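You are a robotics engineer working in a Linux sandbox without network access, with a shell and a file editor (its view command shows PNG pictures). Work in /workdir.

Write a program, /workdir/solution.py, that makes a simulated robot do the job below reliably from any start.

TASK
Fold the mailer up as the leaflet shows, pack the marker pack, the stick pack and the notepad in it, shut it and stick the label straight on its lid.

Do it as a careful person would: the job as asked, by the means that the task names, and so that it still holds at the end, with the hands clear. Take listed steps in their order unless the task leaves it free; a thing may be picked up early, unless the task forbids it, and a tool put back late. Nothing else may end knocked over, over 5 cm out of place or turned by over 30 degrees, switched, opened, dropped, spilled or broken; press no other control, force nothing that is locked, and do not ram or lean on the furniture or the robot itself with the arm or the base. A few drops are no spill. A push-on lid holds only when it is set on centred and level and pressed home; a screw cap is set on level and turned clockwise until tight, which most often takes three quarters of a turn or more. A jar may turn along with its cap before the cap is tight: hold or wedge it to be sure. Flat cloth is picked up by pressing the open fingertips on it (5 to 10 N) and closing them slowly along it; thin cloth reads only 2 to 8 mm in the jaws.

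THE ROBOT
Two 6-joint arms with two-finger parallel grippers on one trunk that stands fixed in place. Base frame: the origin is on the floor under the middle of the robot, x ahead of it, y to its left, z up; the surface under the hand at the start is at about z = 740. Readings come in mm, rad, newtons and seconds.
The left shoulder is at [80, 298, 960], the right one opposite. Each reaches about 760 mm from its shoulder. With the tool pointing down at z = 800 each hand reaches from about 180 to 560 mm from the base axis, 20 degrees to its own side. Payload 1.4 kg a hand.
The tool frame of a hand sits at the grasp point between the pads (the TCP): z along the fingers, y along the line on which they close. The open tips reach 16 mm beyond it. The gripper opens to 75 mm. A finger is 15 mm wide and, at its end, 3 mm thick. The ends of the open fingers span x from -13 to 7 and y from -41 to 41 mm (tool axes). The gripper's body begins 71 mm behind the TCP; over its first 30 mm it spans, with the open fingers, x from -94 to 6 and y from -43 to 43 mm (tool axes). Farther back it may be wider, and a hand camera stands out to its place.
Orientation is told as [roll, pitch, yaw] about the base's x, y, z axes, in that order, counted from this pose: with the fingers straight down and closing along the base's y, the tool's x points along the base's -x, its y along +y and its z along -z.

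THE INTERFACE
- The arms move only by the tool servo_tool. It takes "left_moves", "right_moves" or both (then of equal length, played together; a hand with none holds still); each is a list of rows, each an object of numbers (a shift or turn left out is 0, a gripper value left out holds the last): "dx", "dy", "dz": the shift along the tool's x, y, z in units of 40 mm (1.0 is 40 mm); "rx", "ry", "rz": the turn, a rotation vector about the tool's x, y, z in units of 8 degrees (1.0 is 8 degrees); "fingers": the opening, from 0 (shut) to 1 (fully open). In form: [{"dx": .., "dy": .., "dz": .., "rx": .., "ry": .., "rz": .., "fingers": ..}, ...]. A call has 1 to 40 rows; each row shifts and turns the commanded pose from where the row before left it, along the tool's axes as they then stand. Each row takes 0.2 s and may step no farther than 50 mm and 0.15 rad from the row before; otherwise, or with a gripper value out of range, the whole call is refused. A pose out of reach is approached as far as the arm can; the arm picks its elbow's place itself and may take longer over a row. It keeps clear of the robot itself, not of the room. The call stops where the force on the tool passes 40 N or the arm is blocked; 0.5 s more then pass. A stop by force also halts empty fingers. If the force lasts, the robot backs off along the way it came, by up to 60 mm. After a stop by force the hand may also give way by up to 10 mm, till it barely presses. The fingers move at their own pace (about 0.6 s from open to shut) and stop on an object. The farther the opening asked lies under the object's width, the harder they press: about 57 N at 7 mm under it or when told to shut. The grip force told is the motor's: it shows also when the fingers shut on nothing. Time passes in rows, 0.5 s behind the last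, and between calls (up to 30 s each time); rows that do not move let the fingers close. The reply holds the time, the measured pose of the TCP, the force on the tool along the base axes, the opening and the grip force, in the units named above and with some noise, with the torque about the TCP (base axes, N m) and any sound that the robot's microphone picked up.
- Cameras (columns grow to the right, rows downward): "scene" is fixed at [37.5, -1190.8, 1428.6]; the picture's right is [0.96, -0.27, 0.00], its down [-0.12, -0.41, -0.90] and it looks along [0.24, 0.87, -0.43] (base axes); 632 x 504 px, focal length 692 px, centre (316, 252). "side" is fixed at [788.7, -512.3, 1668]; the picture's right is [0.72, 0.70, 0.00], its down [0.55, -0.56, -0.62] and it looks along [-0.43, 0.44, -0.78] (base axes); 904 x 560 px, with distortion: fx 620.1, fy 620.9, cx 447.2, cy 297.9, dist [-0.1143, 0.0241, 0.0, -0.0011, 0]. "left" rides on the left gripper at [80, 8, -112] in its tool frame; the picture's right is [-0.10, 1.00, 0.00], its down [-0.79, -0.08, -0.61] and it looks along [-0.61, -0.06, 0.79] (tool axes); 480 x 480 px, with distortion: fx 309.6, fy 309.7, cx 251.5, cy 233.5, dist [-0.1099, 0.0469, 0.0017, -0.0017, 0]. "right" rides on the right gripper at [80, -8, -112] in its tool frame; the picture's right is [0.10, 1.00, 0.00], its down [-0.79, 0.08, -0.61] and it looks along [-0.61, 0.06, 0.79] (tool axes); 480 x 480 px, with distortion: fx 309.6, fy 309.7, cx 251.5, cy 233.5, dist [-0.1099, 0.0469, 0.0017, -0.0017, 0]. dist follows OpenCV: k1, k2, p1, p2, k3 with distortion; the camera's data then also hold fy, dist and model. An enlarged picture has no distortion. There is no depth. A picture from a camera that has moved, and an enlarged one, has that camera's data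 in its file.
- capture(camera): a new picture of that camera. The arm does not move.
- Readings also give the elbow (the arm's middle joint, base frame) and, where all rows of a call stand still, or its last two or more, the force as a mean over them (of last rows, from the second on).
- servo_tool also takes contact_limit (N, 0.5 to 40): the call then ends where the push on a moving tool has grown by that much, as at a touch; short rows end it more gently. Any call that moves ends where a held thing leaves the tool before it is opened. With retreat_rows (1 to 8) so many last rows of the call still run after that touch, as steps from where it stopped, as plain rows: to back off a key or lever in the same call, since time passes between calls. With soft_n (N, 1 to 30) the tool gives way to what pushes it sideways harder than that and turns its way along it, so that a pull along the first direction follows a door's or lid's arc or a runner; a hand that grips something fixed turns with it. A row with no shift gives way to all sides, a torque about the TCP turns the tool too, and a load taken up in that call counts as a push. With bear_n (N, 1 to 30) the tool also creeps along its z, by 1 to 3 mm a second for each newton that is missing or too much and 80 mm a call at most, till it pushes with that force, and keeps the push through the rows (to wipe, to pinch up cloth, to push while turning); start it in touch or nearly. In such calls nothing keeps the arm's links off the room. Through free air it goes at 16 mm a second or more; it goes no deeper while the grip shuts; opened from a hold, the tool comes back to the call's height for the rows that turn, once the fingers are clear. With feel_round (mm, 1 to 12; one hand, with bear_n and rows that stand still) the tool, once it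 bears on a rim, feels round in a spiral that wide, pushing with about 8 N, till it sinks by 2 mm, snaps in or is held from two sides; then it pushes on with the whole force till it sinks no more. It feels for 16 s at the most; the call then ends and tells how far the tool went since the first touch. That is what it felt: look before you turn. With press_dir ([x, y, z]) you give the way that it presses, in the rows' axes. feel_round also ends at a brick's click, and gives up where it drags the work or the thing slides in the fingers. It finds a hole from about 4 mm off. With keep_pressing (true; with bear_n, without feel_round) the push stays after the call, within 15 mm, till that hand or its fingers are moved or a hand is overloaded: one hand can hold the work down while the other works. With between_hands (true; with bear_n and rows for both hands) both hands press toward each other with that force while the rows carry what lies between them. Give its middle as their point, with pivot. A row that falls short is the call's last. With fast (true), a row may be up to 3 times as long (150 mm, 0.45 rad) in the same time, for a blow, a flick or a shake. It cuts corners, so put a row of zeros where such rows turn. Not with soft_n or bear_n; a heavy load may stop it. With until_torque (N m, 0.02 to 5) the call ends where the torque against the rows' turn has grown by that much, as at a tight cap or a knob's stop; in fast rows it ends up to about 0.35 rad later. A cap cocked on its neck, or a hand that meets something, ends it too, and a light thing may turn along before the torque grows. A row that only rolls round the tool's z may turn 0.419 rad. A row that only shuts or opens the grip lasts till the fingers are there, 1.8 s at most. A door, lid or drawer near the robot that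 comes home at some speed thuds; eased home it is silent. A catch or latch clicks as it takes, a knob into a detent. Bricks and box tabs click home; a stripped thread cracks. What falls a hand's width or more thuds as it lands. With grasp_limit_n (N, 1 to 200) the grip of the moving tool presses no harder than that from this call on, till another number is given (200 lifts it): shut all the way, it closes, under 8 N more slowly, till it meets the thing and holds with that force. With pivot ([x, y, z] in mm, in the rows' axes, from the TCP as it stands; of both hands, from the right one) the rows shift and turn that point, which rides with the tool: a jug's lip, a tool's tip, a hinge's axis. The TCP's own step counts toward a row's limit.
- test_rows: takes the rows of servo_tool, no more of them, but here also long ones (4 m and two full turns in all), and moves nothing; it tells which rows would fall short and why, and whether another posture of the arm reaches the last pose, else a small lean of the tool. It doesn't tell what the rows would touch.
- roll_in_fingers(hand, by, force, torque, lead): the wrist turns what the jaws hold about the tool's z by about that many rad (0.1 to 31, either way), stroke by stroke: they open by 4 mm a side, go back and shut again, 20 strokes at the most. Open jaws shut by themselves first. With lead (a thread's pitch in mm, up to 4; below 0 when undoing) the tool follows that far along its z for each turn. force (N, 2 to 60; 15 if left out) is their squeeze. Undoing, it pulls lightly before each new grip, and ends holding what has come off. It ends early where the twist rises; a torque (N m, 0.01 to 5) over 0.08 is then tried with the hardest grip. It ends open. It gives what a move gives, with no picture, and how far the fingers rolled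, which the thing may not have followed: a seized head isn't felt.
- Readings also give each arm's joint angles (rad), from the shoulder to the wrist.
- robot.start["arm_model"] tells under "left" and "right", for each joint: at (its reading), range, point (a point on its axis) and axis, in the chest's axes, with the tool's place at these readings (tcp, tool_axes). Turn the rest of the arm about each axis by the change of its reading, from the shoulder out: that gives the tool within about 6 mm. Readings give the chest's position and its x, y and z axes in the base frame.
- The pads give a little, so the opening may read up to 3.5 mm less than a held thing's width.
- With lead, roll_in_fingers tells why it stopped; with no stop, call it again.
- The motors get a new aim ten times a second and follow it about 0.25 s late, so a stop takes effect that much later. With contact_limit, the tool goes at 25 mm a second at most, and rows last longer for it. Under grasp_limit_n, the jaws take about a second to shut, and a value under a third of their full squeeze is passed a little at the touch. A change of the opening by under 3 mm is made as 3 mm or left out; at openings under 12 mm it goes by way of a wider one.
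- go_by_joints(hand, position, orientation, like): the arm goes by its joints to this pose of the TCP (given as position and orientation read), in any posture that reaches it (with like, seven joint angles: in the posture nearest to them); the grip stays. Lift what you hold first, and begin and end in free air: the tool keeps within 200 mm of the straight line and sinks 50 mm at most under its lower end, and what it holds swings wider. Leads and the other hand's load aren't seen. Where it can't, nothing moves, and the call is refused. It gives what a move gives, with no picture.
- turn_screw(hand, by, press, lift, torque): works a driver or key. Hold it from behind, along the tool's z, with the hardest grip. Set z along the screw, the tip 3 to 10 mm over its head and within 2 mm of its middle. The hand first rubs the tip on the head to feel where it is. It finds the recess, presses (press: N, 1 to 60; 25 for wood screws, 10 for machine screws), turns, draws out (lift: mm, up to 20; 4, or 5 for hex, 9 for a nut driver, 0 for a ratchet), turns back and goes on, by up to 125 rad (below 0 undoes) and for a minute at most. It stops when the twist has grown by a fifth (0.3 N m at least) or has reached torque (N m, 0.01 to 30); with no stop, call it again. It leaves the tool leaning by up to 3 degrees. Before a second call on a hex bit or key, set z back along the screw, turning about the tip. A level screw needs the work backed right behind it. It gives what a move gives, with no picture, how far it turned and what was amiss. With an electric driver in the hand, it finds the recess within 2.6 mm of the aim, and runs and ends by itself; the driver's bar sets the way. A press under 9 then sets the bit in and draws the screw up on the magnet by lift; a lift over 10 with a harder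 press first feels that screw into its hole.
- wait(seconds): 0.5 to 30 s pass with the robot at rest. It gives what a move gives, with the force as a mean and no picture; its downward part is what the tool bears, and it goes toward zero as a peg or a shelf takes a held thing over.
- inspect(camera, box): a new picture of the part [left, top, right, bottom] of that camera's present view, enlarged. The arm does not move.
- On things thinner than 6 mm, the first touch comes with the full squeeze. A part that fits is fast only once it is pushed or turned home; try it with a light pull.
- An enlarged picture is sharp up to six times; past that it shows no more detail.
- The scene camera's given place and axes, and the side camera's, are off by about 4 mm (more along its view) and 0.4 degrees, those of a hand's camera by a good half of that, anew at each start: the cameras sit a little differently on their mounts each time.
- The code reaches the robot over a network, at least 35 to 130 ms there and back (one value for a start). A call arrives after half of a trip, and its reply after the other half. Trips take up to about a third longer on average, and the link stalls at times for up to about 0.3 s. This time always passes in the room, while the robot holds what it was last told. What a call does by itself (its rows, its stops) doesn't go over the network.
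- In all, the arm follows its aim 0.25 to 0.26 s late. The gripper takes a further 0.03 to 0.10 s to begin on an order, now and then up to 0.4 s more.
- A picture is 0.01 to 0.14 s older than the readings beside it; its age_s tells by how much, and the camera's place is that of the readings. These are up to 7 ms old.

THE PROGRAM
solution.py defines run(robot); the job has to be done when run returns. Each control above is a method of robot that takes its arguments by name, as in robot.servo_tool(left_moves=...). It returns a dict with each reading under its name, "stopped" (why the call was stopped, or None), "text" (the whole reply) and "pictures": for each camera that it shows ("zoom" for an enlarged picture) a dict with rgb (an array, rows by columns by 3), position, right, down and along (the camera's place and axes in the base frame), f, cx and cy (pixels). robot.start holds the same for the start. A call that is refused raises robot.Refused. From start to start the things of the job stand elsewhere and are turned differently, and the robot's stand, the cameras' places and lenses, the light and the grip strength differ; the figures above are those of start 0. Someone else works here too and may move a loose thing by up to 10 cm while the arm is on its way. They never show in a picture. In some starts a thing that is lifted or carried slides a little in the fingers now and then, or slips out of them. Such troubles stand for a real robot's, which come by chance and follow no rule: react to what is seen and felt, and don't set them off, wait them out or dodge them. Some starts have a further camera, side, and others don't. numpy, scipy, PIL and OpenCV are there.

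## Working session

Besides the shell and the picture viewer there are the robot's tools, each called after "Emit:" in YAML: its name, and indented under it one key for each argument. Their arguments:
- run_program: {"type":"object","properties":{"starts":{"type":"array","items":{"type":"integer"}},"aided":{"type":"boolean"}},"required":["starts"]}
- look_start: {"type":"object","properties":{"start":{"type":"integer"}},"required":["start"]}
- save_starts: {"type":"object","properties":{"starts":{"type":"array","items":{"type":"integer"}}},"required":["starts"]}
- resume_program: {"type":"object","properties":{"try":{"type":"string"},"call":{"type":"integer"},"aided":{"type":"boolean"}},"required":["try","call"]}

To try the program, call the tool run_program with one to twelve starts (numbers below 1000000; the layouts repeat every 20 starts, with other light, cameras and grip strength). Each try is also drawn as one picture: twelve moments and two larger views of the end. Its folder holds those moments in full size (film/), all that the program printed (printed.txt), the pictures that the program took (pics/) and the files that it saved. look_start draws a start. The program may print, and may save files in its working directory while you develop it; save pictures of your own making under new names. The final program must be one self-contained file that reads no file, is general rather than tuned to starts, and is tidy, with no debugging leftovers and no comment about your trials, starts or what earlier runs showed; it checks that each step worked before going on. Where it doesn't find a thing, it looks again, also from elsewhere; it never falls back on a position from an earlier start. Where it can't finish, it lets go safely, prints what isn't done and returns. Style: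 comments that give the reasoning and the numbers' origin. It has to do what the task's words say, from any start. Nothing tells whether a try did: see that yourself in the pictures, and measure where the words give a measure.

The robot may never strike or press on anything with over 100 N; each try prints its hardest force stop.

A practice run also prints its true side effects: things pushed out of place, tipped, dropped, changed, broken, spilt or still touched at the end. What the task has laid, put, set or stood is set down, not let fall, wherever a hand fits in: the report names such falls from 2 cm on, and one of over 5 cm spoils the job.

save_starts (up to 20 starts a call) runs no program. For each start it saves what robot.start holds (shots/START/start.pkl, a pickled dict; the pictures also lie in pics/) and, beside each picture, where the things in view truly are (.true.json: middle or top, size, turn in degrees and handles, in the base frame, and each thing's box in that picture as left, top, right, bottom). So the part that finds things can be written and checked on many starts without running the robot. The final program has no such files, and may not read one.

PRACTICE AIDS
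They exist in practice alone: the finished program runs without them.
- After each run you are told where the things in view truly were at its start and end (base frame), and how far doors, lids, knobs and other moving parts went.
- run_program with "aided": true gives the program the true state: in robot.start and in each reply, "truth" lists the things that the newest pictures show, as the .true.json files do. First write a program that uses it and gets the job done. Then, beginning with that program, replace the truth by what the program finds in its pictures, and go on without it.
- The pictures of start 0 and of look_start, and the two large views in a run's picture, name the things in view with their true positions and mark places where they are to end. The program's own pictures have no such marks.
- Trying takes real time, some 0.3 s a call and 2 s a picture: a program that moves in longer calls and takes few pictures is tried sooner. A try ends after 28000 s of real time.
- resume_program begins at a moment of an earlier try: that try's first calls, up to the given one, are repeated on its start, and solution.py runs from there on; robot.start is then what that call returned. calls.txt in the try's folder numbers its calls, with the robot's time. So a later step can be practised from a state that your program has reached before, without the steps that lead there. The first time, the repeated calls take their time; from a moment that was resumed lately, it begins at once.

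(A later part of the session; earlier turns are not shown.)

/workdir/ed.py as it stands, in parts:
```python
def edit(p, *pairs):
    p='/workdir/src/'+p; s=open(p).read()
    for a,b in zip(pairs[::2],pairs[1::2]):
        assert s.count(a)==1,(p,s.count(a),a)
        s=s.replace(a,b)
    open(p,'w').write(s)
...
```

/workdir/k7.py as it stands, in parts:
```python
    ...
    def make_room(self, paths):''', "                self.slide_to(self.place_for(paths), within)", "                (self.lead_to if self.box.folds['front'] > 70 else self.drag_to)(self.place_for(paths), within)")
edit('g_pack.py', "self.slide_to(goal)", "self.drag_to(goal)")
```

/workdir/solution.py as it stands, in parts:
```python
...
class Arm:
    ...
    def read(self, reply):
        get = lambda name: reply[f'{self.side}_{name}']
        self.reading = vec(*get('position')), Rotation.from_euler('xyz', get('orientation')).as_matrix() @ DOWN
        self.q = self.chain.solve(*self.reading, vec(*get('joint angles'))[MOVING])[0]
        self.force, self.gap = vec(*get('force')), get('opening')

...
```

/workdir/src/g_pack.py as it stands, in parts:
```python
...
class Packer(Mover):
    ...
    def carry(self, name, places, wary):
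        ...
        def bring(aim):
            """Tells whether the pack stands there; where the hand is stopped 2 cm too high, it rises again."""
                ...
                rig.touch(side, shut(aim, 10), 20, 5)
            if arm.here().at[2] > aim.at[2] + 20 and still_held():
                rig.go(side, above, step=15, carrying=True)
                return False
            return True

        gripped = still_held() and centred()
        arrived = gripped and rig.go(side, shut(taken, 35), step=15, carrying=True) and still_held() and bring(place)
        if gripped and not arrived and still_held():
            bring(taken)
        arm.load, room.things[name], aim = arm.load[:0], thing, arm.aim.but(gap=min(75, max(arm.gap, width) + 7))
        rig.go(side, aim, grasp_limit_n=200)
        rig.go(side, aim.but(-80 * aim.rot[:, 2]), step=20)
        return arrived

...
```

```bash
cd /workdir && cat > /tmp/e3.py <<'EOF'
exec(open('ed.py').read())
edit('g_pack.py', """        if gripped and not arrived and still_held():
            bring(taken)
""", """        if gripped and not arrived and still_held():
            bring(taken)
        if gripped and not still_held():
            print(f'The {name} slipped out of the jaws.')
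""")
EOF
python3 /tmp/e3.py && ./mk.sh src/[a-c]_*.py src/d_eye.py src/d_find.py src/[e-k]_*.py && python3 undef.py solution.py | grep undefined; awk 'length>120' solution.py | wc -l; cp solution.py real_128.py; cp -r src src_128; diff real_126.py real_128.py
```

```text
built
0
1993,1994c1993,1996
<         """Slides a pack that the jaws cannot get at, with the fingertips on its top."""
<         room, thing = self.room, self.room.things[name]
---
>         """Slides a pack that the jaws cannot get at, with the fingertips on its top. A far pack's place is known
>         to 10 mm, so they aim that far behind its middle: near its front edge they would slip off, while
>         from behind it they can still push."""
>         rig, room, thing = self.rig, self.room, self.room.things[name]
1996c1998
<             top, shift = thing.at(0, 0, thing.size[2]), self.shift_for(side, thing)
---
>             shift = self.shift_for(side, thing)
1998a2001
>             top = thing.at(0, 0, thing.size[2]) - 10 * unit(shift)
2002,2005c2005,2008
<         floor = self.rig.touch(side, start.but(15 * Z), 28)
<         if floor and floor.at[2] < top[2] + 15:
<             self.rig.go(side, floor.but(push=-5 * Z), end.but(floor.at - start.at, push=-5 * Z + 2 * unit(shift)),
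<                         step=15)
---
>         floor = rig.touch(side, start.but(15 * Z), 28)
>         first = floor.but(push=-5 * Z) if floor else rig.arms[side].aim
>         if first.at[2] < top[2] + 15:
>             rig.go(side, first, end.but(first.at - start.at, push=first.push + 2 * unit(shift)), step=15)
2007c2010
<         self.rig.go(side, self.rig.arms[side].here().but(40 * Z, gap=0), step=15)
---
>         rig.go(side, rig.arms[side].here().but(40 * Z, gap=0), step=15)
2085a2089,2090
>         if gripped and not still_held():
>             print(f'The {name} slipped out of the jaws.')
```

Emit:
run_program:
  starts: [212,213,214,215,216,217,218,219,220,221,222,223]

```text
start 212: the program ran to its end; ended at 2133 s after 1101 calls; force stops 0; side effects: none; picture: runs/128_start212/film.png
truly, at the start (base frame, mm): mailer middle [433.0, 134.0, 741.0], turned 136.0 degrees; marker pack middle [466.0, 450.0, 750.0], turned -79.0 degrees; mailer inside top [430.0, 131.0, 743.0], turned 136.0 degrees; stick pack middle [200.0, 309.0, 750.0], turned -99.0 degrees; notepad middle [276.0, 427.0, 749.0], turned -102.0 degrees; label middle [352.0, -286.0, 815.0], turned -63.0 degrees; label feeder middle [388.0, -268.0, 777.0], turned -63.0 degrees; mailer right inner wall middle [284.0, 278.0, 741.0], turned to 0.0 degrees (shut 90.0, open 0.0); mailer right wall top middle [310.0, 254.0, 741.0], turned to 0.0 degrees (shut 90.0, open 0.0); mailer right outer wall middle [335.0, 229.0, 741.0], turned to 0.0 degrees (shut 90.0, open 0.0); mailer right back ear middle [274.0, 155.0, 741.0], turned to 0.0 degrees (shut 90.0, open 0.0); mailer right front ear middle [407.0, 292.0, 741.0], turned to -0.0 degrees (shut 90.0, open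 0.0); mailer right lid wing middle [215.0, 77.0, 741.0], turned to 0.0 degrees (shut 90.0, open 0.0); mailer back wall middle [366.0, 65.0, 741.0], turned to -0.0 degrees (shut 90.0, open 0.0); mailer front wall middle [500.0, 203.0, 741.0], turned to 0.0 degrees (shut 90.0, open 0.0); mailer left lid wing middle [382.0, -85.0, 741.0], turned to 0.0 degrees (shut 90.0, open 0.0)
truly, at the end (base frame, mm): mailer middle [434.0, 26.0, 741.0], turned -72.0 degrees; marker pack middle [467.0, 29.0, 753.0], turned -74.0 degrees; mailer inside top [438.0, 27.0, 743.0], turned -72.0 degrees; stick pack middle [416.0, 16.0, 753.0], turned 107.0 degrees; notepad middle [438.0, 24.0, 773.0], turned 107.0 degrees; label middle [441.0, 8.0, 806.0], turned -73.0 degrees; label feeder middle [388.0, -268.0, 777.0], turned -63.0 degrees; mailer left wall top middle [404.0, 122.0, 806.0], turned to 93.2 degrees (shut 90.0, open 0.0); mailer left front ear middle [370.0, 111.0, 773.0], turned to 89.6 degrees (shut 90.0, open 0.0); mailer left outer wall middle [403.0, 125.0, 774.0], turned to 89.6 degrees (shut 90.0, open 0.0); mailer left inner wall middle [405.0, 118.0, 774.0], turned to 86.2 degrees (shut 90.0, open 0.0); mailer left lid wing middle [408.0, 112.0, 780.0], turned to 95.4 degrees (shut 90.0, open 0.0); mailer left back ear middle [437.0, 132.0, 772.0], turned to 89.6 degrees (shut 90.0, open 0.0); mailer right front ear middle [431.0, -80.0, 773.0], turned to 89.6 degrees (shut 90.0, open 0.0); mailer right wall top middle [465.0, -69.0, 807.0], turned to 90.4 degrees (shut 90.0, open 0.0); mailer right outer wall middle [466.0, -73.0, 774.0], turned to 89.6 degrees (shut 90.0, open 0.0)
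truly, parts that move: mailer right inner wall turns from 90 (shut) to 0 (open) degrees: 0 at the start, 0 to 130.5 on the way, 89 at the end; mailer right wall top turns from 90 (shut) to 0 (open) degrees: 0 at the start, -0.1 to 91.1 on the way, 90.4 at the end; mailer right outer wall turns from 90 (shut) to 0 (open) degrees: 0 at the start, 0 to 90.5 on the way, 89.6 at the end; mailer right back ear turns from 90 (shut) to 0 (open) degrees: 0 at the start, 0 to 156.7 on the way, 89.6 at the end; mailer right front ear turns from 90 (shut) to 0 (open) degrees: -0 at the start, -27.9 to 159.4 on the way, 89.6 at the end; mailer right lid wing turns from 90 (shut) to 0 (open) degrees: 0 at the start, 0 to 159.8 on the way, 95 at the end; mailer back wall turns from 90 (shut) to 0 (open) degrees: -0 at the start, -0 to 91.2 on the way, 90.7 at the end; mailer front wall turns from 90 (shut) to 0 (open) degrees: 0 at the start, 0 to 146.9 on the way, 89.4 at the end
The label is 1 mm from its place and 2 degrees askew.
The mailer is folded, packed, shut and labelled.

start 213: the program ran to its end; ended at 2323 s after 1259 calls; force stops 0; side effects: none; picture: runs/128_start213/film.png
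truly, at the start (base frame, mm): mailer middle [494.0, -181.0, 741.0], turned -3.0 degrees; marker pack middle [583.0, 262.0, 750.0], turned -63.0 degrees; mailer inside top [494.0, -177.0, 743.0], turned -3.0 degrees; stick pack middle [366.0, 160.0, 750.0], turned 176.0 degrees; notepad middle [261.0, 206.0, 749.0], turned -70.0 degrees; label middle [515.0, -412.0, 815.0], turned -113.0 degrees; mailer left outer wall middle [358.0, -175.0, 741.0], turned to 0.0 degrees (shut 90.0, open 0.0); mailer left wall top middle [322.0, -173.0, 741.0], turned to 0.0 degrees (shut 90.0, open 0.0); mailer left inner wall middle [287.0, -172.0, 741.0], turned to 0.0 degrees (shut 90.0, open 0.0); mailer left front ear middle [361.0, -270.0, 741.0], turned to -0.0 degrees (shut 90.0, open 0.0); mailer left back ear middle [370.0, -80.0, 741.0], turned to 0.0 degrees (shut 90.0, open 0.0); mailer left lid wing middle [386.0, 17.0, 741.0], turned to 0.0 degrees (shut 90.0, open 0.0); mailer front wall middle [489.0, -277.0, 741.0], turned to 0.0 degrees (shut 90.0, open 0.0); mailer back wall middle [498.0, -84.0, 741.0], turned to -0.0 degrees (shut 90.0, open 0.0); mailer tuck flap middle [507.0, 101.0, 741.0], turned to -0.0 degrees (shut 90.0, open 0.0); mailer lid middle [502.0, 10.0, 741.0], turned to 0.0 degrees (shut 90.0, open 0.0)
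truly, at the end (base frame, mm): mailer middle [417.0, 13.0, 741.0], turned -79.0 degrees; marker pack middle [452.0, 27.0, 753.0], turned 101.0 degrees; mailer inside top [421.0, 14.0, 743.0], turned -79.0 degrees; stick pack middle [402.0, 10.0, 753.0], turned 102.0 degrees; notepad middle [420.0, 9.0, 773.0], turned 101.0 degrees; label middle [419.0, -8.0, 806.0], turned -79.0 degrees; mailer left wall top middle [397.0, 112.0, 806.0], turned to 92.8 degrees (shut 90.0, open 0.0); mailer left front ear middle [362.0, 105.0, 773.0], turned to 89.6 degrees (shut 90.0, open 0.0); mailer left outer wall middle [397.0, 115.0, 774.0], turned to 89.6 degrees (shut 90.0, open 0.0); mailer left inner wall middle [398.0, 108.0, 774.0], turned to 86.6 degrees (shut 90.0, open 0.0); mailer left lid wing middle [400.0, 101.0, 780.0], turned to 95.5 degrees (shut 90.0, open 0.0); mailer left back ear middle [431.0, 118.0, 772.0], turned to 89.6 degrees (shut 90.0, open 0.0); mailer right front ear middle [402.0, -92.0, 773.0], turned to 89.6 degrees (shut 90.0, open 0.0); mailer right wall top middle [437.0, -85.0, 807.0], turned to 87.6 degrees (shut 90.0, open 0.0); label feeder middle [552.0, -428.0, 777.0], turned -113.0 degrees; mailer right outer wall middle [438.0, -88.0, 774.0], turned to 89.6 degrees (shut 90.0, open 0.0)
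truly, parts that move: mailer left outer wall turns from 90 (shut) to 0 (open) degrees: 0 at the start, 0 to 90.5 on the way, 89.6 at the end; mailer left wall top turns from 90 (shut) to 0 (open) degrees: 0 at the start, 0 to 93.9 on the way, 92.8 at the end; mailer left inner wall turns from 90 (shut) to 0 (open) degrees: 0 at the start, 0 to 131.7 on the way, 86.6 at the end; mailer left front ear turns from 90 (shut) to 0 (open) degrees: -0 at the start, -29.1 to 158.6 on the way, 89.6 at the end; mailer left back ear turns from 90 (shut) to 0 (open) degrees: 0 at the start, 0 to 157.2 on the way, 89.6 at the end; mailer left lid wing turns from 90 (shut) to 0 (open) degrees: 0 at the start, 0 to 162.6 on the way, 95.5 at the end; mailer front wall turns from 90 (shut) to 0 (open) degrees: 0 at the start, 0 to 147.3 on the way, 89.4 at the end; mailer back wall turns from 90 (shut) to 0 (open) degrees: -0 at the start, -0 to 91.2 on the way, 91 at the end
The stick pack slipped out of the jaws.
Broke off: could not get at the marker pack
The notepad slipped out of the jaws.
The label is 2 mm from its place and 1 degrees askew.
The mailer is folded, packed, shut and labelled.

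start 214: the program ran to its end; ended at 1845 s after 978 calls; force stops 0; side effects: none; picture: runs/128_start214/film.png
truly, at the start (base frame, mm): mailer middle [448.0, 75.0, 741.0], turned -79.0 degrees; marker pack middle [699.0, 331.0, 750.0], turned -55.0 degrees; mailer inside top [451.0, 76.0, 743.0], turned -79.0 degrees; stick pack middle [575.0, 340.0, 750.0], turned -163.0 degrees; notepad middle [391.0, 382.0, 749.0], turned -98.0 degrees; label middle [639.0, -242.0, 815.0], turned -122.0 degrees; mailer right front ear middle [379.0, -69.0, 741.0], turned to -0.0 degrees (shut 90.0, open 0.0); mailer front wall middle [353.0, 57.0, 741.0], turned to 0.0 degrees (shut 90.0, open 0.0); mailer right outer wall middle [474.0, -58.0, 741.0], turned to 0.0 degrees (shut 90.0, open 0.0); mailer left inner wall middle [408.0, 278.0, 741.0], turned to 0.0 degrees (shut 90.0, open 0.0); mailer left front ear middle [329.0, 183.0, 741.0], turned to -0.0 degrees (shut 90.0, open 0.0); mailer left wall top middle [414.0, 244.0, 741.0], turned to 0.0 degrees (shut 90.0, open 0.0); mailer right wall top middle [481.0, -93.0, 741.0], turned to 0.0 degrees (shut 90.0, open 0.0); mailer left outer wall middle [421.0, 209.0, 741.0], turned to 0.0 degrees (shut 90.0, open 0.0); mailer right inner wall middle [488.0, -128.0, 741.0], turned to 0.0 degrees (shut 90.0, open 0.0); mailer left back ear middle [516.0, 220.0, 741.0], turned to 0.0 degrees (shut 90.0, open 0.0)
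truly, at the end (base frame, mm): mailer middle [441.0, 30.0, 741.0], turned -86.0 degrees; marker pack middle [474.0, 30.0, 753.0], turned -86.0 degrees; mailer inside top [445.0, 30.0, 743.0], turned -86.0 degrees; stick pack middle [422.0, 25.0, 753.0], turned 93.0 degrees; notepad middle [439.0, 29.0, 773.0], turned 92.0 degrees; label middle [442.0, 11.0, 806.0], turned -86.0 degrees; mailer left wall top middle [435.0, 130.0, 806.0], turned to 91.9 degrees (shut 90.0, open 0.0); mailer left front ear middle [400.0, 128.0, 773.0], turned to 89.6 degrees (shut 90.0, open 0.0); mailer left outer wall middle [435.0, 133.0, 774.0], turned to 89.6 degrees (shut 90.0, open 0.0); mailer left inner wall middle [435.0, 126.0, 774.0], turned to 87.4 degrees (shut 90.0, open 0.0); mailer left lid wing middle [436.0, 120.0, 780.0], turned to 95.0 degrees (shut 90.0, open 0.0); mailer left back ear middle [470.0, 132.0, 772.0], turned to 89.6 degrees (shut 90.0, open 0.0); mailer right front ear middle [412.0, -72.0, 773.0], turned to 89.6 degrees (shut 90.0, open 0.0); mailer right wall top middle [447.0, -70.0, 806.0], turned to 91.9 degrees (shut 90.0, open 0.0); mailer right outer wall middle [448.0, -73.0, 774.0], turned to 89.6 degrees (shut 90.0, open 0.0); mailer right inner wall middle [447.0, -66.0, 774.0], turned to 87.5 degrees (shut 90.0, open 0.0)
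truly, parts that move: mailer right front ear turns from 90 (shut) to 0 (open) degrees: -0 at the start, -39.3 to 156.6 on the way, 89.6 at the end; mailer front wall turns from 90 (shut) to 0 (open) degrees: 0 at the start, -0.1 to 149.7 on the way, 89.4 at the end; mailer right outer wall turns from 90 (shut) to 0 (open) degrees: 0 at the start, 0 to 90.5 on the way, 89.6 at the end; mailer left inner wall turns from 90 (shut) to 0 (open) degrees: 0 at the start, 0 to 130.8 on the way, 87.4 at the end; mailer left front ear turns from 90 (shut) to 0 (open) degrees: -0 at the start, -39.3 to 157.9 on the way, 89.6 at the end; mailer left wall top turns from 90 (shut) to 0 (open) degrees: 0 at the start, -0.1 to 93.2 on the way, 91.9 at the end; mailer right wall top turns from 90 (shut) to 0 (open) degrees: 0 at the start, 0 to 92.6 on the way, 91.9 at the end; mailer left outer wall turns from 90 (shut) to 0 (open) degrees: 0 at the start, 0 to 90.5 on the way, 89.6 at the end
The label is 2 mm from its place and 1 degrees askew.
The mailer is folded, packed, shut and labelled.

start 215: the program ran to its end; ended at 2100 s after 1123 calls; force stops 3, the hardest at 42 N; side effects: none; picture: runs/128_start215/film.png
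truly, at the start (base frame, mm): mailer middle [434.0, -78.0, 741.0], turned -92.0 degrees; marker pack middle [614.0, 168.0, 750.0], turned -47.0 degrees; mailer inside top [438.0, -78.0, 743.0], turned -92.0 degrees; stick pack middle [480.0, 265.0, 750.0], turned -138.0 degrees; notepad middle [381.0, 298.0, 749.0], turned 92.0 degrees; label middle [581.0, -488.0, 815.0], turned -82.0 degrees; mailer right front ear middle [334.0, -202.0, 741.0], turned to -0.0 degrees (shut 90.0, open 0.0); mailer right outer wall middle [429.0, -214.0, 741.0], turned to 0.0 degrees (shut 90.0, open 0.0); mailer right wall top middle [427.0, -249.0, 741.0], turned to 0.0 degrees (shut 90.0, open 0.0); mailer right inner wall middle [426.0, -285.0, 741.0], turned to 0.0 degrees (shut 90.0, open 0.0); mailer front wall middle [338.0, -74.0, 741.0], turned to 0.0 degrees (shut 90.0, open 0.0); mailer right back ear middle [524.0, -210.0, 741.0], turned to 0.0 degrees (shut 90.0, open 0.0); mailer back wall middle [531.0, -82.0, 741.0], turned to -0.0 degrees (shut 90.0, open 0.0); mailer right lid wing middle [622.0, -202.0, 741.0], turned to 0.0 degrees (shut 90.0, open 0.0); mailer left front ear middle [344.0, 55.0, 741.0], turned to -0.0 degrees (shut 90.0, open 0.0); mailer left outer wall middle [440.0, 58.0, 741.0], turned to 0.0 degrees (shut 90.0, open 0.0)
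truly, at the end (base frame, mm): mailer middle [435.0, 25.0, 741.0], turned -74.0 degrees; marker pack middle [468.0, 28.0, 753.0], turned -74.0 degrees; mailer inside top [439.0, 26.0, 743.0], turned -74.0 degrees; stick pack middle [416.0, 19.0, 753.0], turned 107.0 degrees; notepad middle [438.0, 26.0, 773.0], turned 107.0 degrees; label middle [441.0, 9.0, 806.0], turned -76.0 degrees; mailer left wall top middle [408.0, 122.0, 806.0], turned to 92.7 degrees (shut 90.0, open 0.0); mailer left front ear middle [374.0, 112.0, 773.0], turned to 89.6 degrees (shut 90.0, open 0.0); mailer left outer wall middle [408.0, 125.0, 774.0], turned to 89.6 degrees (shut 90.0, open 0.0); mailer left inner wall middle [409.0, 118.0, 774.0], turned to 86.6 degrees (shut 90.0, open 0.0); mailer left lid wing middle [412.0, 112.0, 780.0], turned to 95.4 degrees (shut 90.0, open 0.0); mailer left back ear middle [442.0, 131.0, 772.0], turned to 89.6 degrees (shut 90.0, open 0.0); mailer right front ear middle [428.0, -81.0, 773.0], turned to 89.6 degrees (shut 90.0, open 0.0); mailer right wall top middle [462.0, -71.0, 807.0], turned to 88.1 degrees (shut 90.0, open 0.0); mailer right outer wall middle [463.0, -74.0, 774.0], turned to 89.6 degrees (shut 90.0, open 0.0); mailer right inner wall middle [461.0, -68.0, 775.0], turned to 91.2 degrees (shut 90.0, open 0.0)
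truly, parts that move: mailer right front ear turns from 90 (shut) to 0 (open) degrees: -0 at the start, -45.5 to 158.5 on the way, 89.6 at the end; mailer right outer wall turns from 90 (shut) to 0 (open) degrees: 0 at the start, 0 to 90.5 on the way, 89.6 at the end; mailer right wall top turns from 90 (shut) to 0 (open) degrees: 0 at the start, 0 to 89.5 on the way, 88.1 at the end; mailer right inner wall turns from 90 (shut) to 0 (open) degrees: 0 at the start, 0 to 124.3 on the way, 91.2 at the end; mailer front wall turns from 90 (shut) to 0 (open) degrees: 0 at the start, 0 to 151.2 on the way, 89.4 at the end; mailer right back ear turns from 90 (shut) to 0 (open) degrees: 0 at the start, 0 to 155.4 on the way, 89.6 at the end; mailer back wall turns from 90 (shut) to 0 (open) degrees: -0 at the start, -0 to 91 on the way, 90.7 at the end; mailer right lid wing turns from 90 (shut) to 0 (open) degrees: 0 at the start, -0.6 to 160 on the way, 94.7 at the end
The label is 3 mm from its place and 1 degrees askew.
The mailer is folded, packed, shut and labelled.

start 216: the program ran to its end; ended at 1905 s after 964 calls; force stops 0; side effects: none; picture: runs/128_start216/film.png
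truly, at the start (base frame, mm): mailer middle [456.0, 111.0, 741.0], turned -111.0 degrees; marker pack middle [626.0, 427.0, 750.0], turned 85.0 degrees; mailer inside top [460.0, 109.0, 743.0], turned -111.0 degrees; stick pack middle [388.0, 360.0, 750.0], turned 128.0 degrees; notepad middle [677.0, 264.0, 749.0], turned 146.0 degrees; label middle [419.0, -369.0, 815.0], turned -82.0 degrees; mailer right front ear middle [322.0, 24.0, 741.0], turned to -0.0 degrees (shut 90.0, open 0.0); mailer right inner wall middle [383.0, -83.0, 741.0], turned to 0.0 degrees (shut 90.0, open 0.0); mailer right wall top middle [395.0, -50.0, 741.0], turned to 0.0 degrees (shut 90.0, open 0.0); mailer right outer wall middle [408.0, -16.0, 741.0], turned to 0.0 degrees (shut 90.0, open 0.0); mailer front wall middle [366.0, 145.0, 741.0], turned to 0.0 degrees (shut 90.0, open 0.0); mailer left front ear middle [413.0, 265.0, 741.0], turned to -0.0 degrees (shut 90.0, open 0.0); mailer right back ear middle [500.0, -43.0, 741.0], turned to 0.0 degrees (shut 90.0, open 0.0); mailer left outer wall middle [505.0, 238.0, 741.0], turned to 0.0 degrees (shut 90.0, open 0.0); mailer left wall top middle [518.0, 271.0, 741.0], turned to 0.0 degrees (shut 90.0, open 0.0); mailer back wall middle [547.0, 76.0, 741.0], turned to -0.0 degrees (shut 90.0, open 0.0)
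truly, at the end (base frame, mm): mailer middle [443.0, 8.0, 741.0], turned -73.0 degrees; marker pack middle [475.0, 18.0, 753.0], turned -74.0 degrees; mailer inside top [447.0, 10.0, 743.0], turned -73.0 degrees; stick pack middle [424.0, 2.0, 753.0], turned -74.0 degrees; notepad middle [441.0, 4.0, 773.0], turned 106.0 degrees; label middle [453.0, -10.0, 806.0], turned -73.0 degrees; label feeder middle [459.0, -363.0, 777.0], turned -82.0 degrees; mailer left wall top middle [415.0, 104.0, 806.0], turned to 91.9 degrees (shut 90.0, open 0.0); mailer left front ear middle [381.0, 94.0, 773.0], turned to 89.6 degrees (shut 90.0, open 0.0); mailer left outer wall middle [414.0, 108.0, 774.0], turned to 89.6 degrees (shut 90.0, open 0.0); mailer left inner wall middle [416.0, 101.0, 774.0], turned to 87.4 degrees (shut 90.0, open 0.0); mailer left lid wing middle [418.0, 95.0, 780.0], turned to 95.3 degrees (shut 90.0, open 0.0); mailer left back ear middle [448.0, 114.0, 772.0], turned to 89.6 degrees (shut 90.0, open 0.0); mailer right front ear middle [438.0, -98.0, 773.0], turned to 89.6 degrees (shut 90.0, open 0.0); mailer right wall top middle [472.0, -88.0, 807.0], turned to 87.4 degrees (shut 90.0, open 0.0); mailer right outer wall middle [473.0, -91.0, 774.0], turned to 89.6 degrees (shut 90.0, open 0.0)
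truly, parts that move: mailer right front ear turns from 90 (shut) to 0 (open) degrees: -0 at the start, -46.6 to 156.9 on the way, 89.6 at the end; mailer right inner wall turns from 90 (shut) to 0 (open) degrees: 0 at the start, 0 to 129 on the way, 92 at the end; mailer right wall top turns from 90 (shut) to 0 (open) degrees: 0 at the start, -0.1 to 88.7 on the way, 87.4 at the end; mailer right outer wall turns from 90 (shut) to 0 (open) degrees: 0 at the start, 0 to 90.5 on the way, 89.6 at the end; mailer front wall turns from 90 (shut) to 0 (open) degrees: 0 at the start, -1.5 to 151.5 on the way, 89.4 at the end; mailer left front ear turns from 90 (shut) to 0 (open) degrees: -0 at the start, -46.6 to 156.4 on the way, 89.6 at the end; mailer right back ear turns from 90 (shut) to 0 (open) degrees: 0 at the start, 0 to 159.1 on the way, 89.6 at the end; mailer left outer wall turns from 90 (shut) to 0 (open) degrees: 0 at the start, 0 to 90.5 on the way, 89.6 at the end
The label is 4 mm from its place and 1 degrees askew.
The mailer is folded, packed, shut and labelled.

start 217: the program ran to its end; ended at 2014 s after 1045 calls; force stops 1, the hardest at 41 N; side effects: none; picture: runs/128_start217/film.png
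truly, at the start (base frame, mm): mailer middle [371.0, 85.0, 741.0], turned -163.0 degrees; marker pack middle [402.0, 383.0, 750.0], turned 83.0 degrees; mailer inside top [372.0, 81.0, 743.0], turned -163.0 degrees; stick pack middle [519.0, 501.0, 750.0], turned -72.0 degrees; notepad middle [234.0, 285.0, 749.0], turned 57.0 degrees; label middle [289.0, -285.0, 815.0], turned -99.0 degrees; mailer right back ear middle [276.0, -44.0, 741.0], turned to 0.0 degrees (shut 90.0, open 0.0); mailer right outer wall middle [241.0, 45.0, 741.0], turned to -0.0 degrees (shut 90.0, open 0.0); mailer right wall top middle [207.0, 35.0, 741.0], turned to -0.0 degrees (shut 90.0, open 0.0); mailer right inner wall middle [173.0, 24.0, 741.0], turned to -0.0 degrees (shut 90.0, open 0.0); mailer back wall middle [399.0, -7.0, 741.0], turned to -0.0 degrees (shut 90.0, open 0.0); mailer right lid wing middle [316.0, -133.0, 741.0], turned to 0.0 degrees (shut 90.0, open 0.0); mailer right front ear middle [220.0, 139.0, 741.0], turned to -0.0 degrees (shut 90.0, open 0.0); mailer lid middle [427.0, -98.0, 741.0], turned to 0.0 degrees (shut 90.0, open 0.0); mailer front wall middle [343.0, 177.0, 741.0], turned to 0.0 degrees (shut 90.0, open 0.0); mailer left front ear middle [466.0, 214.0, 741.0], turned to -0.0 degrees (shut 90.0, open 0.0)
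truly, at the end (base frame, mm): mailer middle [417.0, 11.0, 741.0], turned -77.0 degrees; marker pack middle [452.0, 28.0, 753.0], turned -76.0 degrees; mailer inside top [421.0, 12.0, 743.0], turned -77.0 degrees; stick pack middle [402.0, 12.0, 753.0], turned 104.0 degrees; notepad middle [421.0, 11.0, 773.0], turned -77.0 degrees; label middle [423.0, -7.0, 806.0], turned -78.0 degrees; label feeder middle [329.0, -292.0, 777.0], turned -99.0 degrees; mailer left wall top middle [394.0, 109.0, 807.0], turned to 89.7 degrees (shut 90.0, open 0.0); mailer left front ear middle [359.0, 101.0, 773.0], turned to 89.6 degrees (shut 90.0, open 0.0); mailer left outer wall middle [393.0, 112.0, 774.0], turned to 89.6 degrees (shut 90.0, open 0.0); mailer left inner wall middle [395.0, 105.0, 775.0], turned to 89.6 degrees (shut 90.0, open 0.0); mailer left lid wing middle [396.0, 99.0, 780.0], turned to 94.1 degrees (shut 90.0, open 0.0); mailer left back ear middle [428.0, 117.0, 772.0], turned to 89.6 degrees (shut 90.0, open 0.0); mailer right front ear middle [405.0, -94.0, 773.0], turned to 89.6 degrees (shut 90.0, open 0.0); mailer right wall top middle [440.0, -86.0, 807.0], turned to 89.4 degrees (shut 90.0, open 0.0); mailer right outer wall middle [441.0, -90.0, 774.0], turned to 89.6 degrees (shut 90.0, open 0.0)
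truly, parts that move: mailer right back ear turns from 90 (shut) to 0 (open) degrees: 0 at the start, 0 to 158.9 on the way, 89.6 at the end; mailer right outer wall turns from 90 (shut) to 0 (open) degrees: -0 at the start, -0 to 90.5 on the way, 89.6 at the end; mailer right wall top turns from 90 (shut) to 0 (open) degrees: -0 at the start, -0.1 to 90.3 on the way, 89.4 at the end; mailer right inner wall turns from 90 (shut) to 0 (open) degrees: -0 at the start, -0 to 128.9 on the way, 90 at the end; mailer back wall turns from 90 (shut) to 0 (open) degrees: -0 at the start, -0.1 to 91.1 on the way, 91 at the end; mailer right lid wing turns from 90 (shut) to 0 (open) degrees: 0 at the start, 0 to 172 on the way, 89.7 at the end; mailer right front ear turns from 90 (shut) to 0 (open) degrees: -0 at the start, -29.2 to 157.1 on the way, 89.6 at the end; mailer lid turns from 90 (shut) to 0 (open) degrees: 0 at the start, -25.3 to 91.3 on the way, 91.1 at the end
The label is 3 mm from its place and 0 degrees askew.
The mailer is folded, packed, shut and labelled.

start 218: the program ran to its end; ended at 1939 s after 1024 calls; force stops 0; side effects: none; picture: runs/128_start218/film.png
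truly, at the start (base frame, mm): mailer middle [407.0, -6.0, 741.0], turned -97.0 degrees; marker pack middle [486.0, 372.0, 750.0], turned 124.0 degrees; mailer inside top [411.0, -7.0, 743.0], turned -97.0 degrees; stick pack middle [638.0, 287.0, 750.0], turned -115.0 degrees; notepad middle [339.0, 298.0, 749.0], turned -50.0 degrees; label middle [462.0, -426.0, 815.0], turned -115.0 degrees; mailer right front ear middle [298.0, -123.0, 741.0], turned to -0.0 degrees (shut 90.0, open 0.0); mailer right outer wall middle [392.0, -141.0, 741.0], turned to 0.0 degrees (shut 90.0, open 0.0); mailer front wall middle [312.0, 5.0, 741.0], turned to 0.0 degrees (shut 90.0, open 0.0); mailer right wall top middle [388.0, -177.0, 741.0], turned to 0.0 degrees (shut 90.0, open 0.0); mailer right inner wall middle [384.0, -212.0, 741.0], turned to 0.0 degrees (shut 90.0, open 0.0); mailer right back ear middle [488.0, -145.0, 741.0], turned to 0.0 degrees (shut 90.0, open 0.0); mailer back wall middle [504.0, -17.0, 741.0], turned to -0.0 degrees (shut 90.0, open 0.0); mailer left front ear middle [327.0, 132.0, 741.0], turned to -0.0 degrees (shut 90.0, open 0.0); mailer left outer wall middle [423.0, 129.0, 741.0], turned to 0.0 degrees (shut 90.0, open 0.0); mailer right lid wing middle [586.0, -144.0, 741.0], turned to 0.0 degrees (shut 90.0, open 0.0)
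truly, at the end (base frame, mm): mailer middle [444.0, 16.0, 741.0], turned -73.0 degrees; marker pack middle [479.0, 23.0, 753.0], turned 106.0 degrees; mailer inside top [448.0, 17.0, 743.0], turned -73.0 degrees; stick pack middle [427.0, 11.0, 753.0], turned 106.0 degrees; notepad middle [441.0, 13.0, 773.0], turned 107.0 degrees; label middle [449.0, -8.0, 806.0], turned -71.0 degrees; mailer left wall top middle [415.0, 112.0, 806.0], turned to 92.8 degrees (shut 90.0, open 0.0); label feeder middle [499.0, -443.0, 777.0], turned -115.0 degrees; mailer left front ear middle [381.0, 101.0, 773.0], turned to 89.6 degrees (shut 90.0, open 0.0); mailer left outer wall middle [414.0, 115.0, 774.0], turned to 89.6 degrees (shut 90.0, open 0.0); mailer left inner wall middle [416.0, 108.0, 774.0], turned to 86.6 degrees (shut 90.0, open 0.0); mailer left lid wing middle [418.0, 102.0, 780.0], turned to 95.3 degrees (shut 90.0, open 0.0); mailer left back ear middle [448.0, 122.0, 772.0], turned to 89.6 degrees (shut 90.0, open 0.0); mailer right front ear middle [440.0, -90.0, 773.0], turned to 89.6 degrees (shut 90.0, open 0.0); mailer right wall top middle [474.0, -80.0, 806.0], turned to 92.9 degrees (shut 90.0, open 0.0); mailer right outer wall middle [475.0, -83.0, 774.0], turned to 89.6 degrees (shut 90.0, open 0.0)
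truly, parts that move: mailer right front ear turns from 90 (shut) to 0 (open) degrees: -0 at the start, -28.7 to 157.5 on the way, 89.6 at the end; mailer right outer wall turns from 90 (shut) to 0 (open) degrees: 0 at the start, 0 to 90.5 on the way, 89.6 at the end; mailer front wall turns from 90 (shut) to 0 (open) degrees: 0 at the start, 0 to 147.2 on the way, 89.3 at the end; mailer right wall top turns from 90 (shut) to 0 (open) degrees: 0 at the start, -0.1 to 94 on the way, 92.9 at the end; mailer right inner wall turns from 90 (shut) to 0 (open) degrees: 0 at the start, 0 to 128 on the way, 86.5 at the end; mailer right back ear turns from 90 (shut) to 0 (open) degrees: 0 at the start, 0 to 159 on the way, 89.6 at the end; mailer back wall turns from 90 (shut) to 0 (open) degrees: -0 at the start, -0 to 91.2 on the way, 91 at the end; mailer left front ear turns from 90 (shut) to 0 (open) degrees: -0 at the start, -28.7 to 157.4 on the way, 89.6 at the end
The notepad slipped out of the jaws.
The label is 6 mm from its place and 3 degrees askew.
The mailer is folded, packed, shut and labelled.

start 219: the program ran to its end; ended at 2043 s after 1037 calls; force stops 0; side effects: none; picture: runs/128_start219/film.png
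truly, at the start (base frame, mm): mailer middle [441.0, 41.0, 741.0], turned -94.0 degrees; marker pack middle [404.0, 420.0, 750.0], turned 45.0 degrees; mailer inside top [445.0, 41.0, 743.0], turned -94.0 degrees; stick pack middle [544.0, 448.0, 750.0], turned 0.0 degrees; notepad middle [583.0, 337.0, 749.0], turned 23.0 degrees; label middle [503.0, -336.0, 815.0], turned -74.0 degrees; mailer left front ear middle [355.0, 176.0, 741.0], turned to -0.0 degrees (shut 90.0, open 0.0); mailer left inner wall middle [456.0, 248.0, 741.0], turned to 0.0 degrees (shut 90.0, open 0.0); mailer left wall top middle [453.0, 212.0, 741.0], turned to 0.0 degrees (shut 90.0, open 0.0); mailer left outer wall middle [451.0, 177.0, 741.0], turned to 0.0 degrees (shut 90.0, open 0.0); label feeder middle [542.0, -325.0, 777.0], turned -74.0 degrees; mailer left back ear middle [545.0, 163.0, 741.0], turned to 0.0 degrees (shut 90.0, open 0.0); mailer front wall middle [345.0, 48.0, 741.0], turned to 0.0 degrees (shut 90.0, open 0.0); mailer right inner wall middle [427.0, -166.0, 741.0], turned to 0.0 degrees (shut 90.0, open 0.0); mailer right wall top middle [429.0, -131.0, 741.0], turned to 0.0 degrees (shut 90.0, open 0.0); mailer right front ear middle [337.0, -81.0, 741.0], turned to -0.0 degrees (shut 90.0, open 0.0)
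truly, at the end (base frame, mm): mailer middle [431.0, 0.0, 741.0], turned -78.0 degrees; marker pack middle [464.0, 11.0, 753.0], turned -79.0 degrees; stick pack middle [411.0, -4.0, 753.0], turned -77.0 degrees; notepad middle [427.0, -4.0, 773.0], turned -79.0 degrees; label middle [436.0, -18.0, 806.0], turned -78.0 degrees; mailer left wall top middle [410.0, 98.0, 806.0], turned to 90.5 degrees (shut 90.0, open 0.0); label feeder middle [542.0, -325.0, 777.0], turned -74.0 degrees; mailer right front ear middle [418.0, -105.0, 773.0], turned to 89.6 degrees (shut 90.0, open 0.0); mailer left front ear middle [375.0, 90.0, 773.0], turned to 89.6 degrees (shut 90.0, open 0.0); mailer right wall top middle [452.0, -98.0, 807.0], turned to 87.4 degrees (shut 90.0, open 0.0); mailer left outer wall middle [409.0, 101.0, 774.0], turned to 89.6 degrees (shut 90.0, open 0.0); mailer left inner wall middle [411.0, 94.0, 774.0], turned to 88.9 degrees (shut 90.0, open 0.0); mailer left lid wing middle [412.0, 88.0, 780.0], turned to 94.7 degrees (shut 90.0, open 0.0); mailer right outer wall middle [453.0, -101.0, 774.0], turned to 89.6 degrees (shut 90.0, open 0.0); mailer left back ear middle [444.0, 105.0, 772.0], turned to 89.6 degrees (shut 90.0, open 0.0); mailer right inner wall middle [452.0, -94.0, 775.0], turned to 91.9 degrees (shut 90.0, open 0.0)
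truly, parts that move: mailer left front ear turns from 90 (shut) to 0 (open) degrees: -0 at the start, -46.4 to 156.2 on the way, 89.6 at the end; mailer left inner wall turns from 90 (shut) to 0 (open) degrees: 0 at the start, 0 to 129.8 on the way, 88.9 at the end; mailer left wall top turns from 90 (shut) to 0 (open) degrees: 0 at the start, 0 to 91.6 on the way, 90.5 at the end; mailer left outer wall turns from 90 (shut) to 0 (open) degrees: 0 at the start, 0 to 90.5 on the way, 89.6 at the end; mailer left back ear turns from 90 (shut) to 0 (open) degrees: 0 at the start, 0 to 159.3 on the way, 89.6 at the end; mailer front wall turns from 90 (shut) to 0 (open) degrees: 0 at the start, 0 to 151.5 on the way, 89.4 at the end; mailer right inner wall turns from 90 (shut) to 0 (open) degrees: 0 at the start, 0 to 129.8 on the way, 91.9 at the end; mailer right wall top turns from 90 (shut) to 0 (open) degrees: 0 at the start, -0.5 to 88.9 on the way, 87.4 at the end
The label is 2 mm from its place and 1 degrees askew.
The mailer is folded, packed, shut and labelled.

start 220: the program ran to its end; ended at 1932 s after 1013 calls; force stops 0; side effects: none; picture: runs/128_start220/film.png
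truly, at the start (base frame, mm): mailer middle [355.0, 52.0, 741.0], turned -175.0 degrees; marker pack middle [563.0, 260.0, 750.0], turned -115.0 degrees; mailer inside top [355.0, 48.0, 743.0], turned -175.0 degrees; stick pack middle [463.0, 258.0, 750.0], turned 108.0 degrees; notepad middle [357.0, 299.0, 749.0], turned -25.0 degrees; label middle [359.0, -420.0, 815.0], turned -77.0 degrees; mailer right back ear middle [234.0, -54.0, 741.0], turned to 0.0 degrees (shut 90.0, open 0.0); mailer right outer wall middle [219.0, 41.0, 741.0], turned to -0.0 degrees (shut 90.0, open 0.0); mailer back wall middle [363.0, -44.0, 741.0], turned to -0.0 degrees (shut 90.0, open 0.0); mailer right wall top middle [183.0, 37.0, 741.0], turned to -0.0 degrees (shut 90.0, open 0.0); mailer right lid wing middle [255.0, -150.0, 741.0], turned to 0.0 degrees (shut 90.0, open 0.0); mailer right inner wall middle [148.0, 35.0, 741.0], turned to -0.0 degrees (shut 90.0, open 0.0); mailer front wall middle [346.0, 148.0, 741.0], turned to 0.0 degrees (shut 90.0, open 0.0); mailer lid middle [371.0, -139.0, 741.0], turned to 0.0 degrees (shut 90.0, open 0.0); mailer right front ear middle [218.0, 136.0, 741.0], turned to -0.0 degrees (shut 90.0, open 0.0); mailer left front ear middle [475.0, 158.0, 741.0], turned to -0.0 degrees (shut 90.0, open 0.0)
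truly, at the end (base frame, mm): mailer middle [432.0, 0.0, 741.0], turned -74.0 degrees; marker pack middle [463.0, 8.0, 753.0], turned -75.0 degrees; mailer inside top [436.0, 1.0, 743.0], turned -74.0 degrees; stick pack middle [410.0, 4.0, 753.0], turned -74.0 degrees; notepad middle [430.0, -7.0, 773.0], turned -75.0 degrees; label middle [434.0, -22.0, 806.0], turned -73.0 degrees; label feeder middle [398.0, -411.0, 777.0], turned -77.0 degrees; mailer left wall top middle [405.0, 96.0, 806.0], turned to 91.5 degrees (shut 90.0, open 0.0); mailer right front ear middle [425.0, -106.0, 773.0], turned to 89.6 degrees (shut 90.0, open 0.0); mailer left front ear middle [370.0, 86.0, 773.0], turned to 89.6 degrees (shut 90.0, open 0.0); mailer left outer wall middle [404.0, 99.0, 774.0], turned to 89.6 degrees (shut 90.0, open 0.0); mailer right wall top middle [460.0, -97.0, 806.0], turned to 91.2 degrees (shut 90.0, open 0.0); mailer left inner wall middle [406.0, 92.0, 774.0], turned to 87.8 degrees (shut 90.0, open 0.0); mailer left lid wing middle [408.0, 86.0, 780.0], turned to 95.5 degrees (shut 90.0, open 0.0); mailer left back ear middle [438.0, 105.0, 772.0], turned to 89.6 degrees (shut 90.0, open 0.0); mailer right outer wall middle [460.0, -100.0, 774.0], turned to 89.6 degrees (shut 90.0, open 0.0)
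truly, parts that move: mailer right back ear turns from 90 (shut) to 0 (open) degrees: 0 at the start, 0 to 161.8 on the way, 89.6 at the end; mailer right outer wall turns from 90 (shut) to 0 (open) degrees: -0 at the start, -0 to 90.5 on the way, 89.6 at the end; mailer back wall turns from 90 (shut) to 0 (open) degrees: -0 at the start, -0 to 91.2 on the way, 90.9 at the end; mailer right wall top turns from 90 (shut) to 0 (open) degrees: -0 at the start, -0.3 to 92.1 on the way, 91.2 at the end; mailer right lid wing turns from 90 (shut) to 0 (open) degrees: 0 at the start, -0.1 to 159.1 on the way, 94.4 at the end; mailer right inner wall turns from 90 (shut) to 0 (open) degrees: -0 at the start, -0 to 130.1 on the way, 88.2 at the end; mailer front wall turns from 90 (shut) to 0 (open) degrees: 0 at the start, 0 to 151.7 on the way, 89.4 at the end; mailer lid turns from 90 (shut) to 0 (open) degrees: 0 at the start, -26.2 to 91.5 on the way, 91.2 at the end
The label is 4 mm from its place and 0 degrees askew.
The mailer is folded, packed, shut and labelled.

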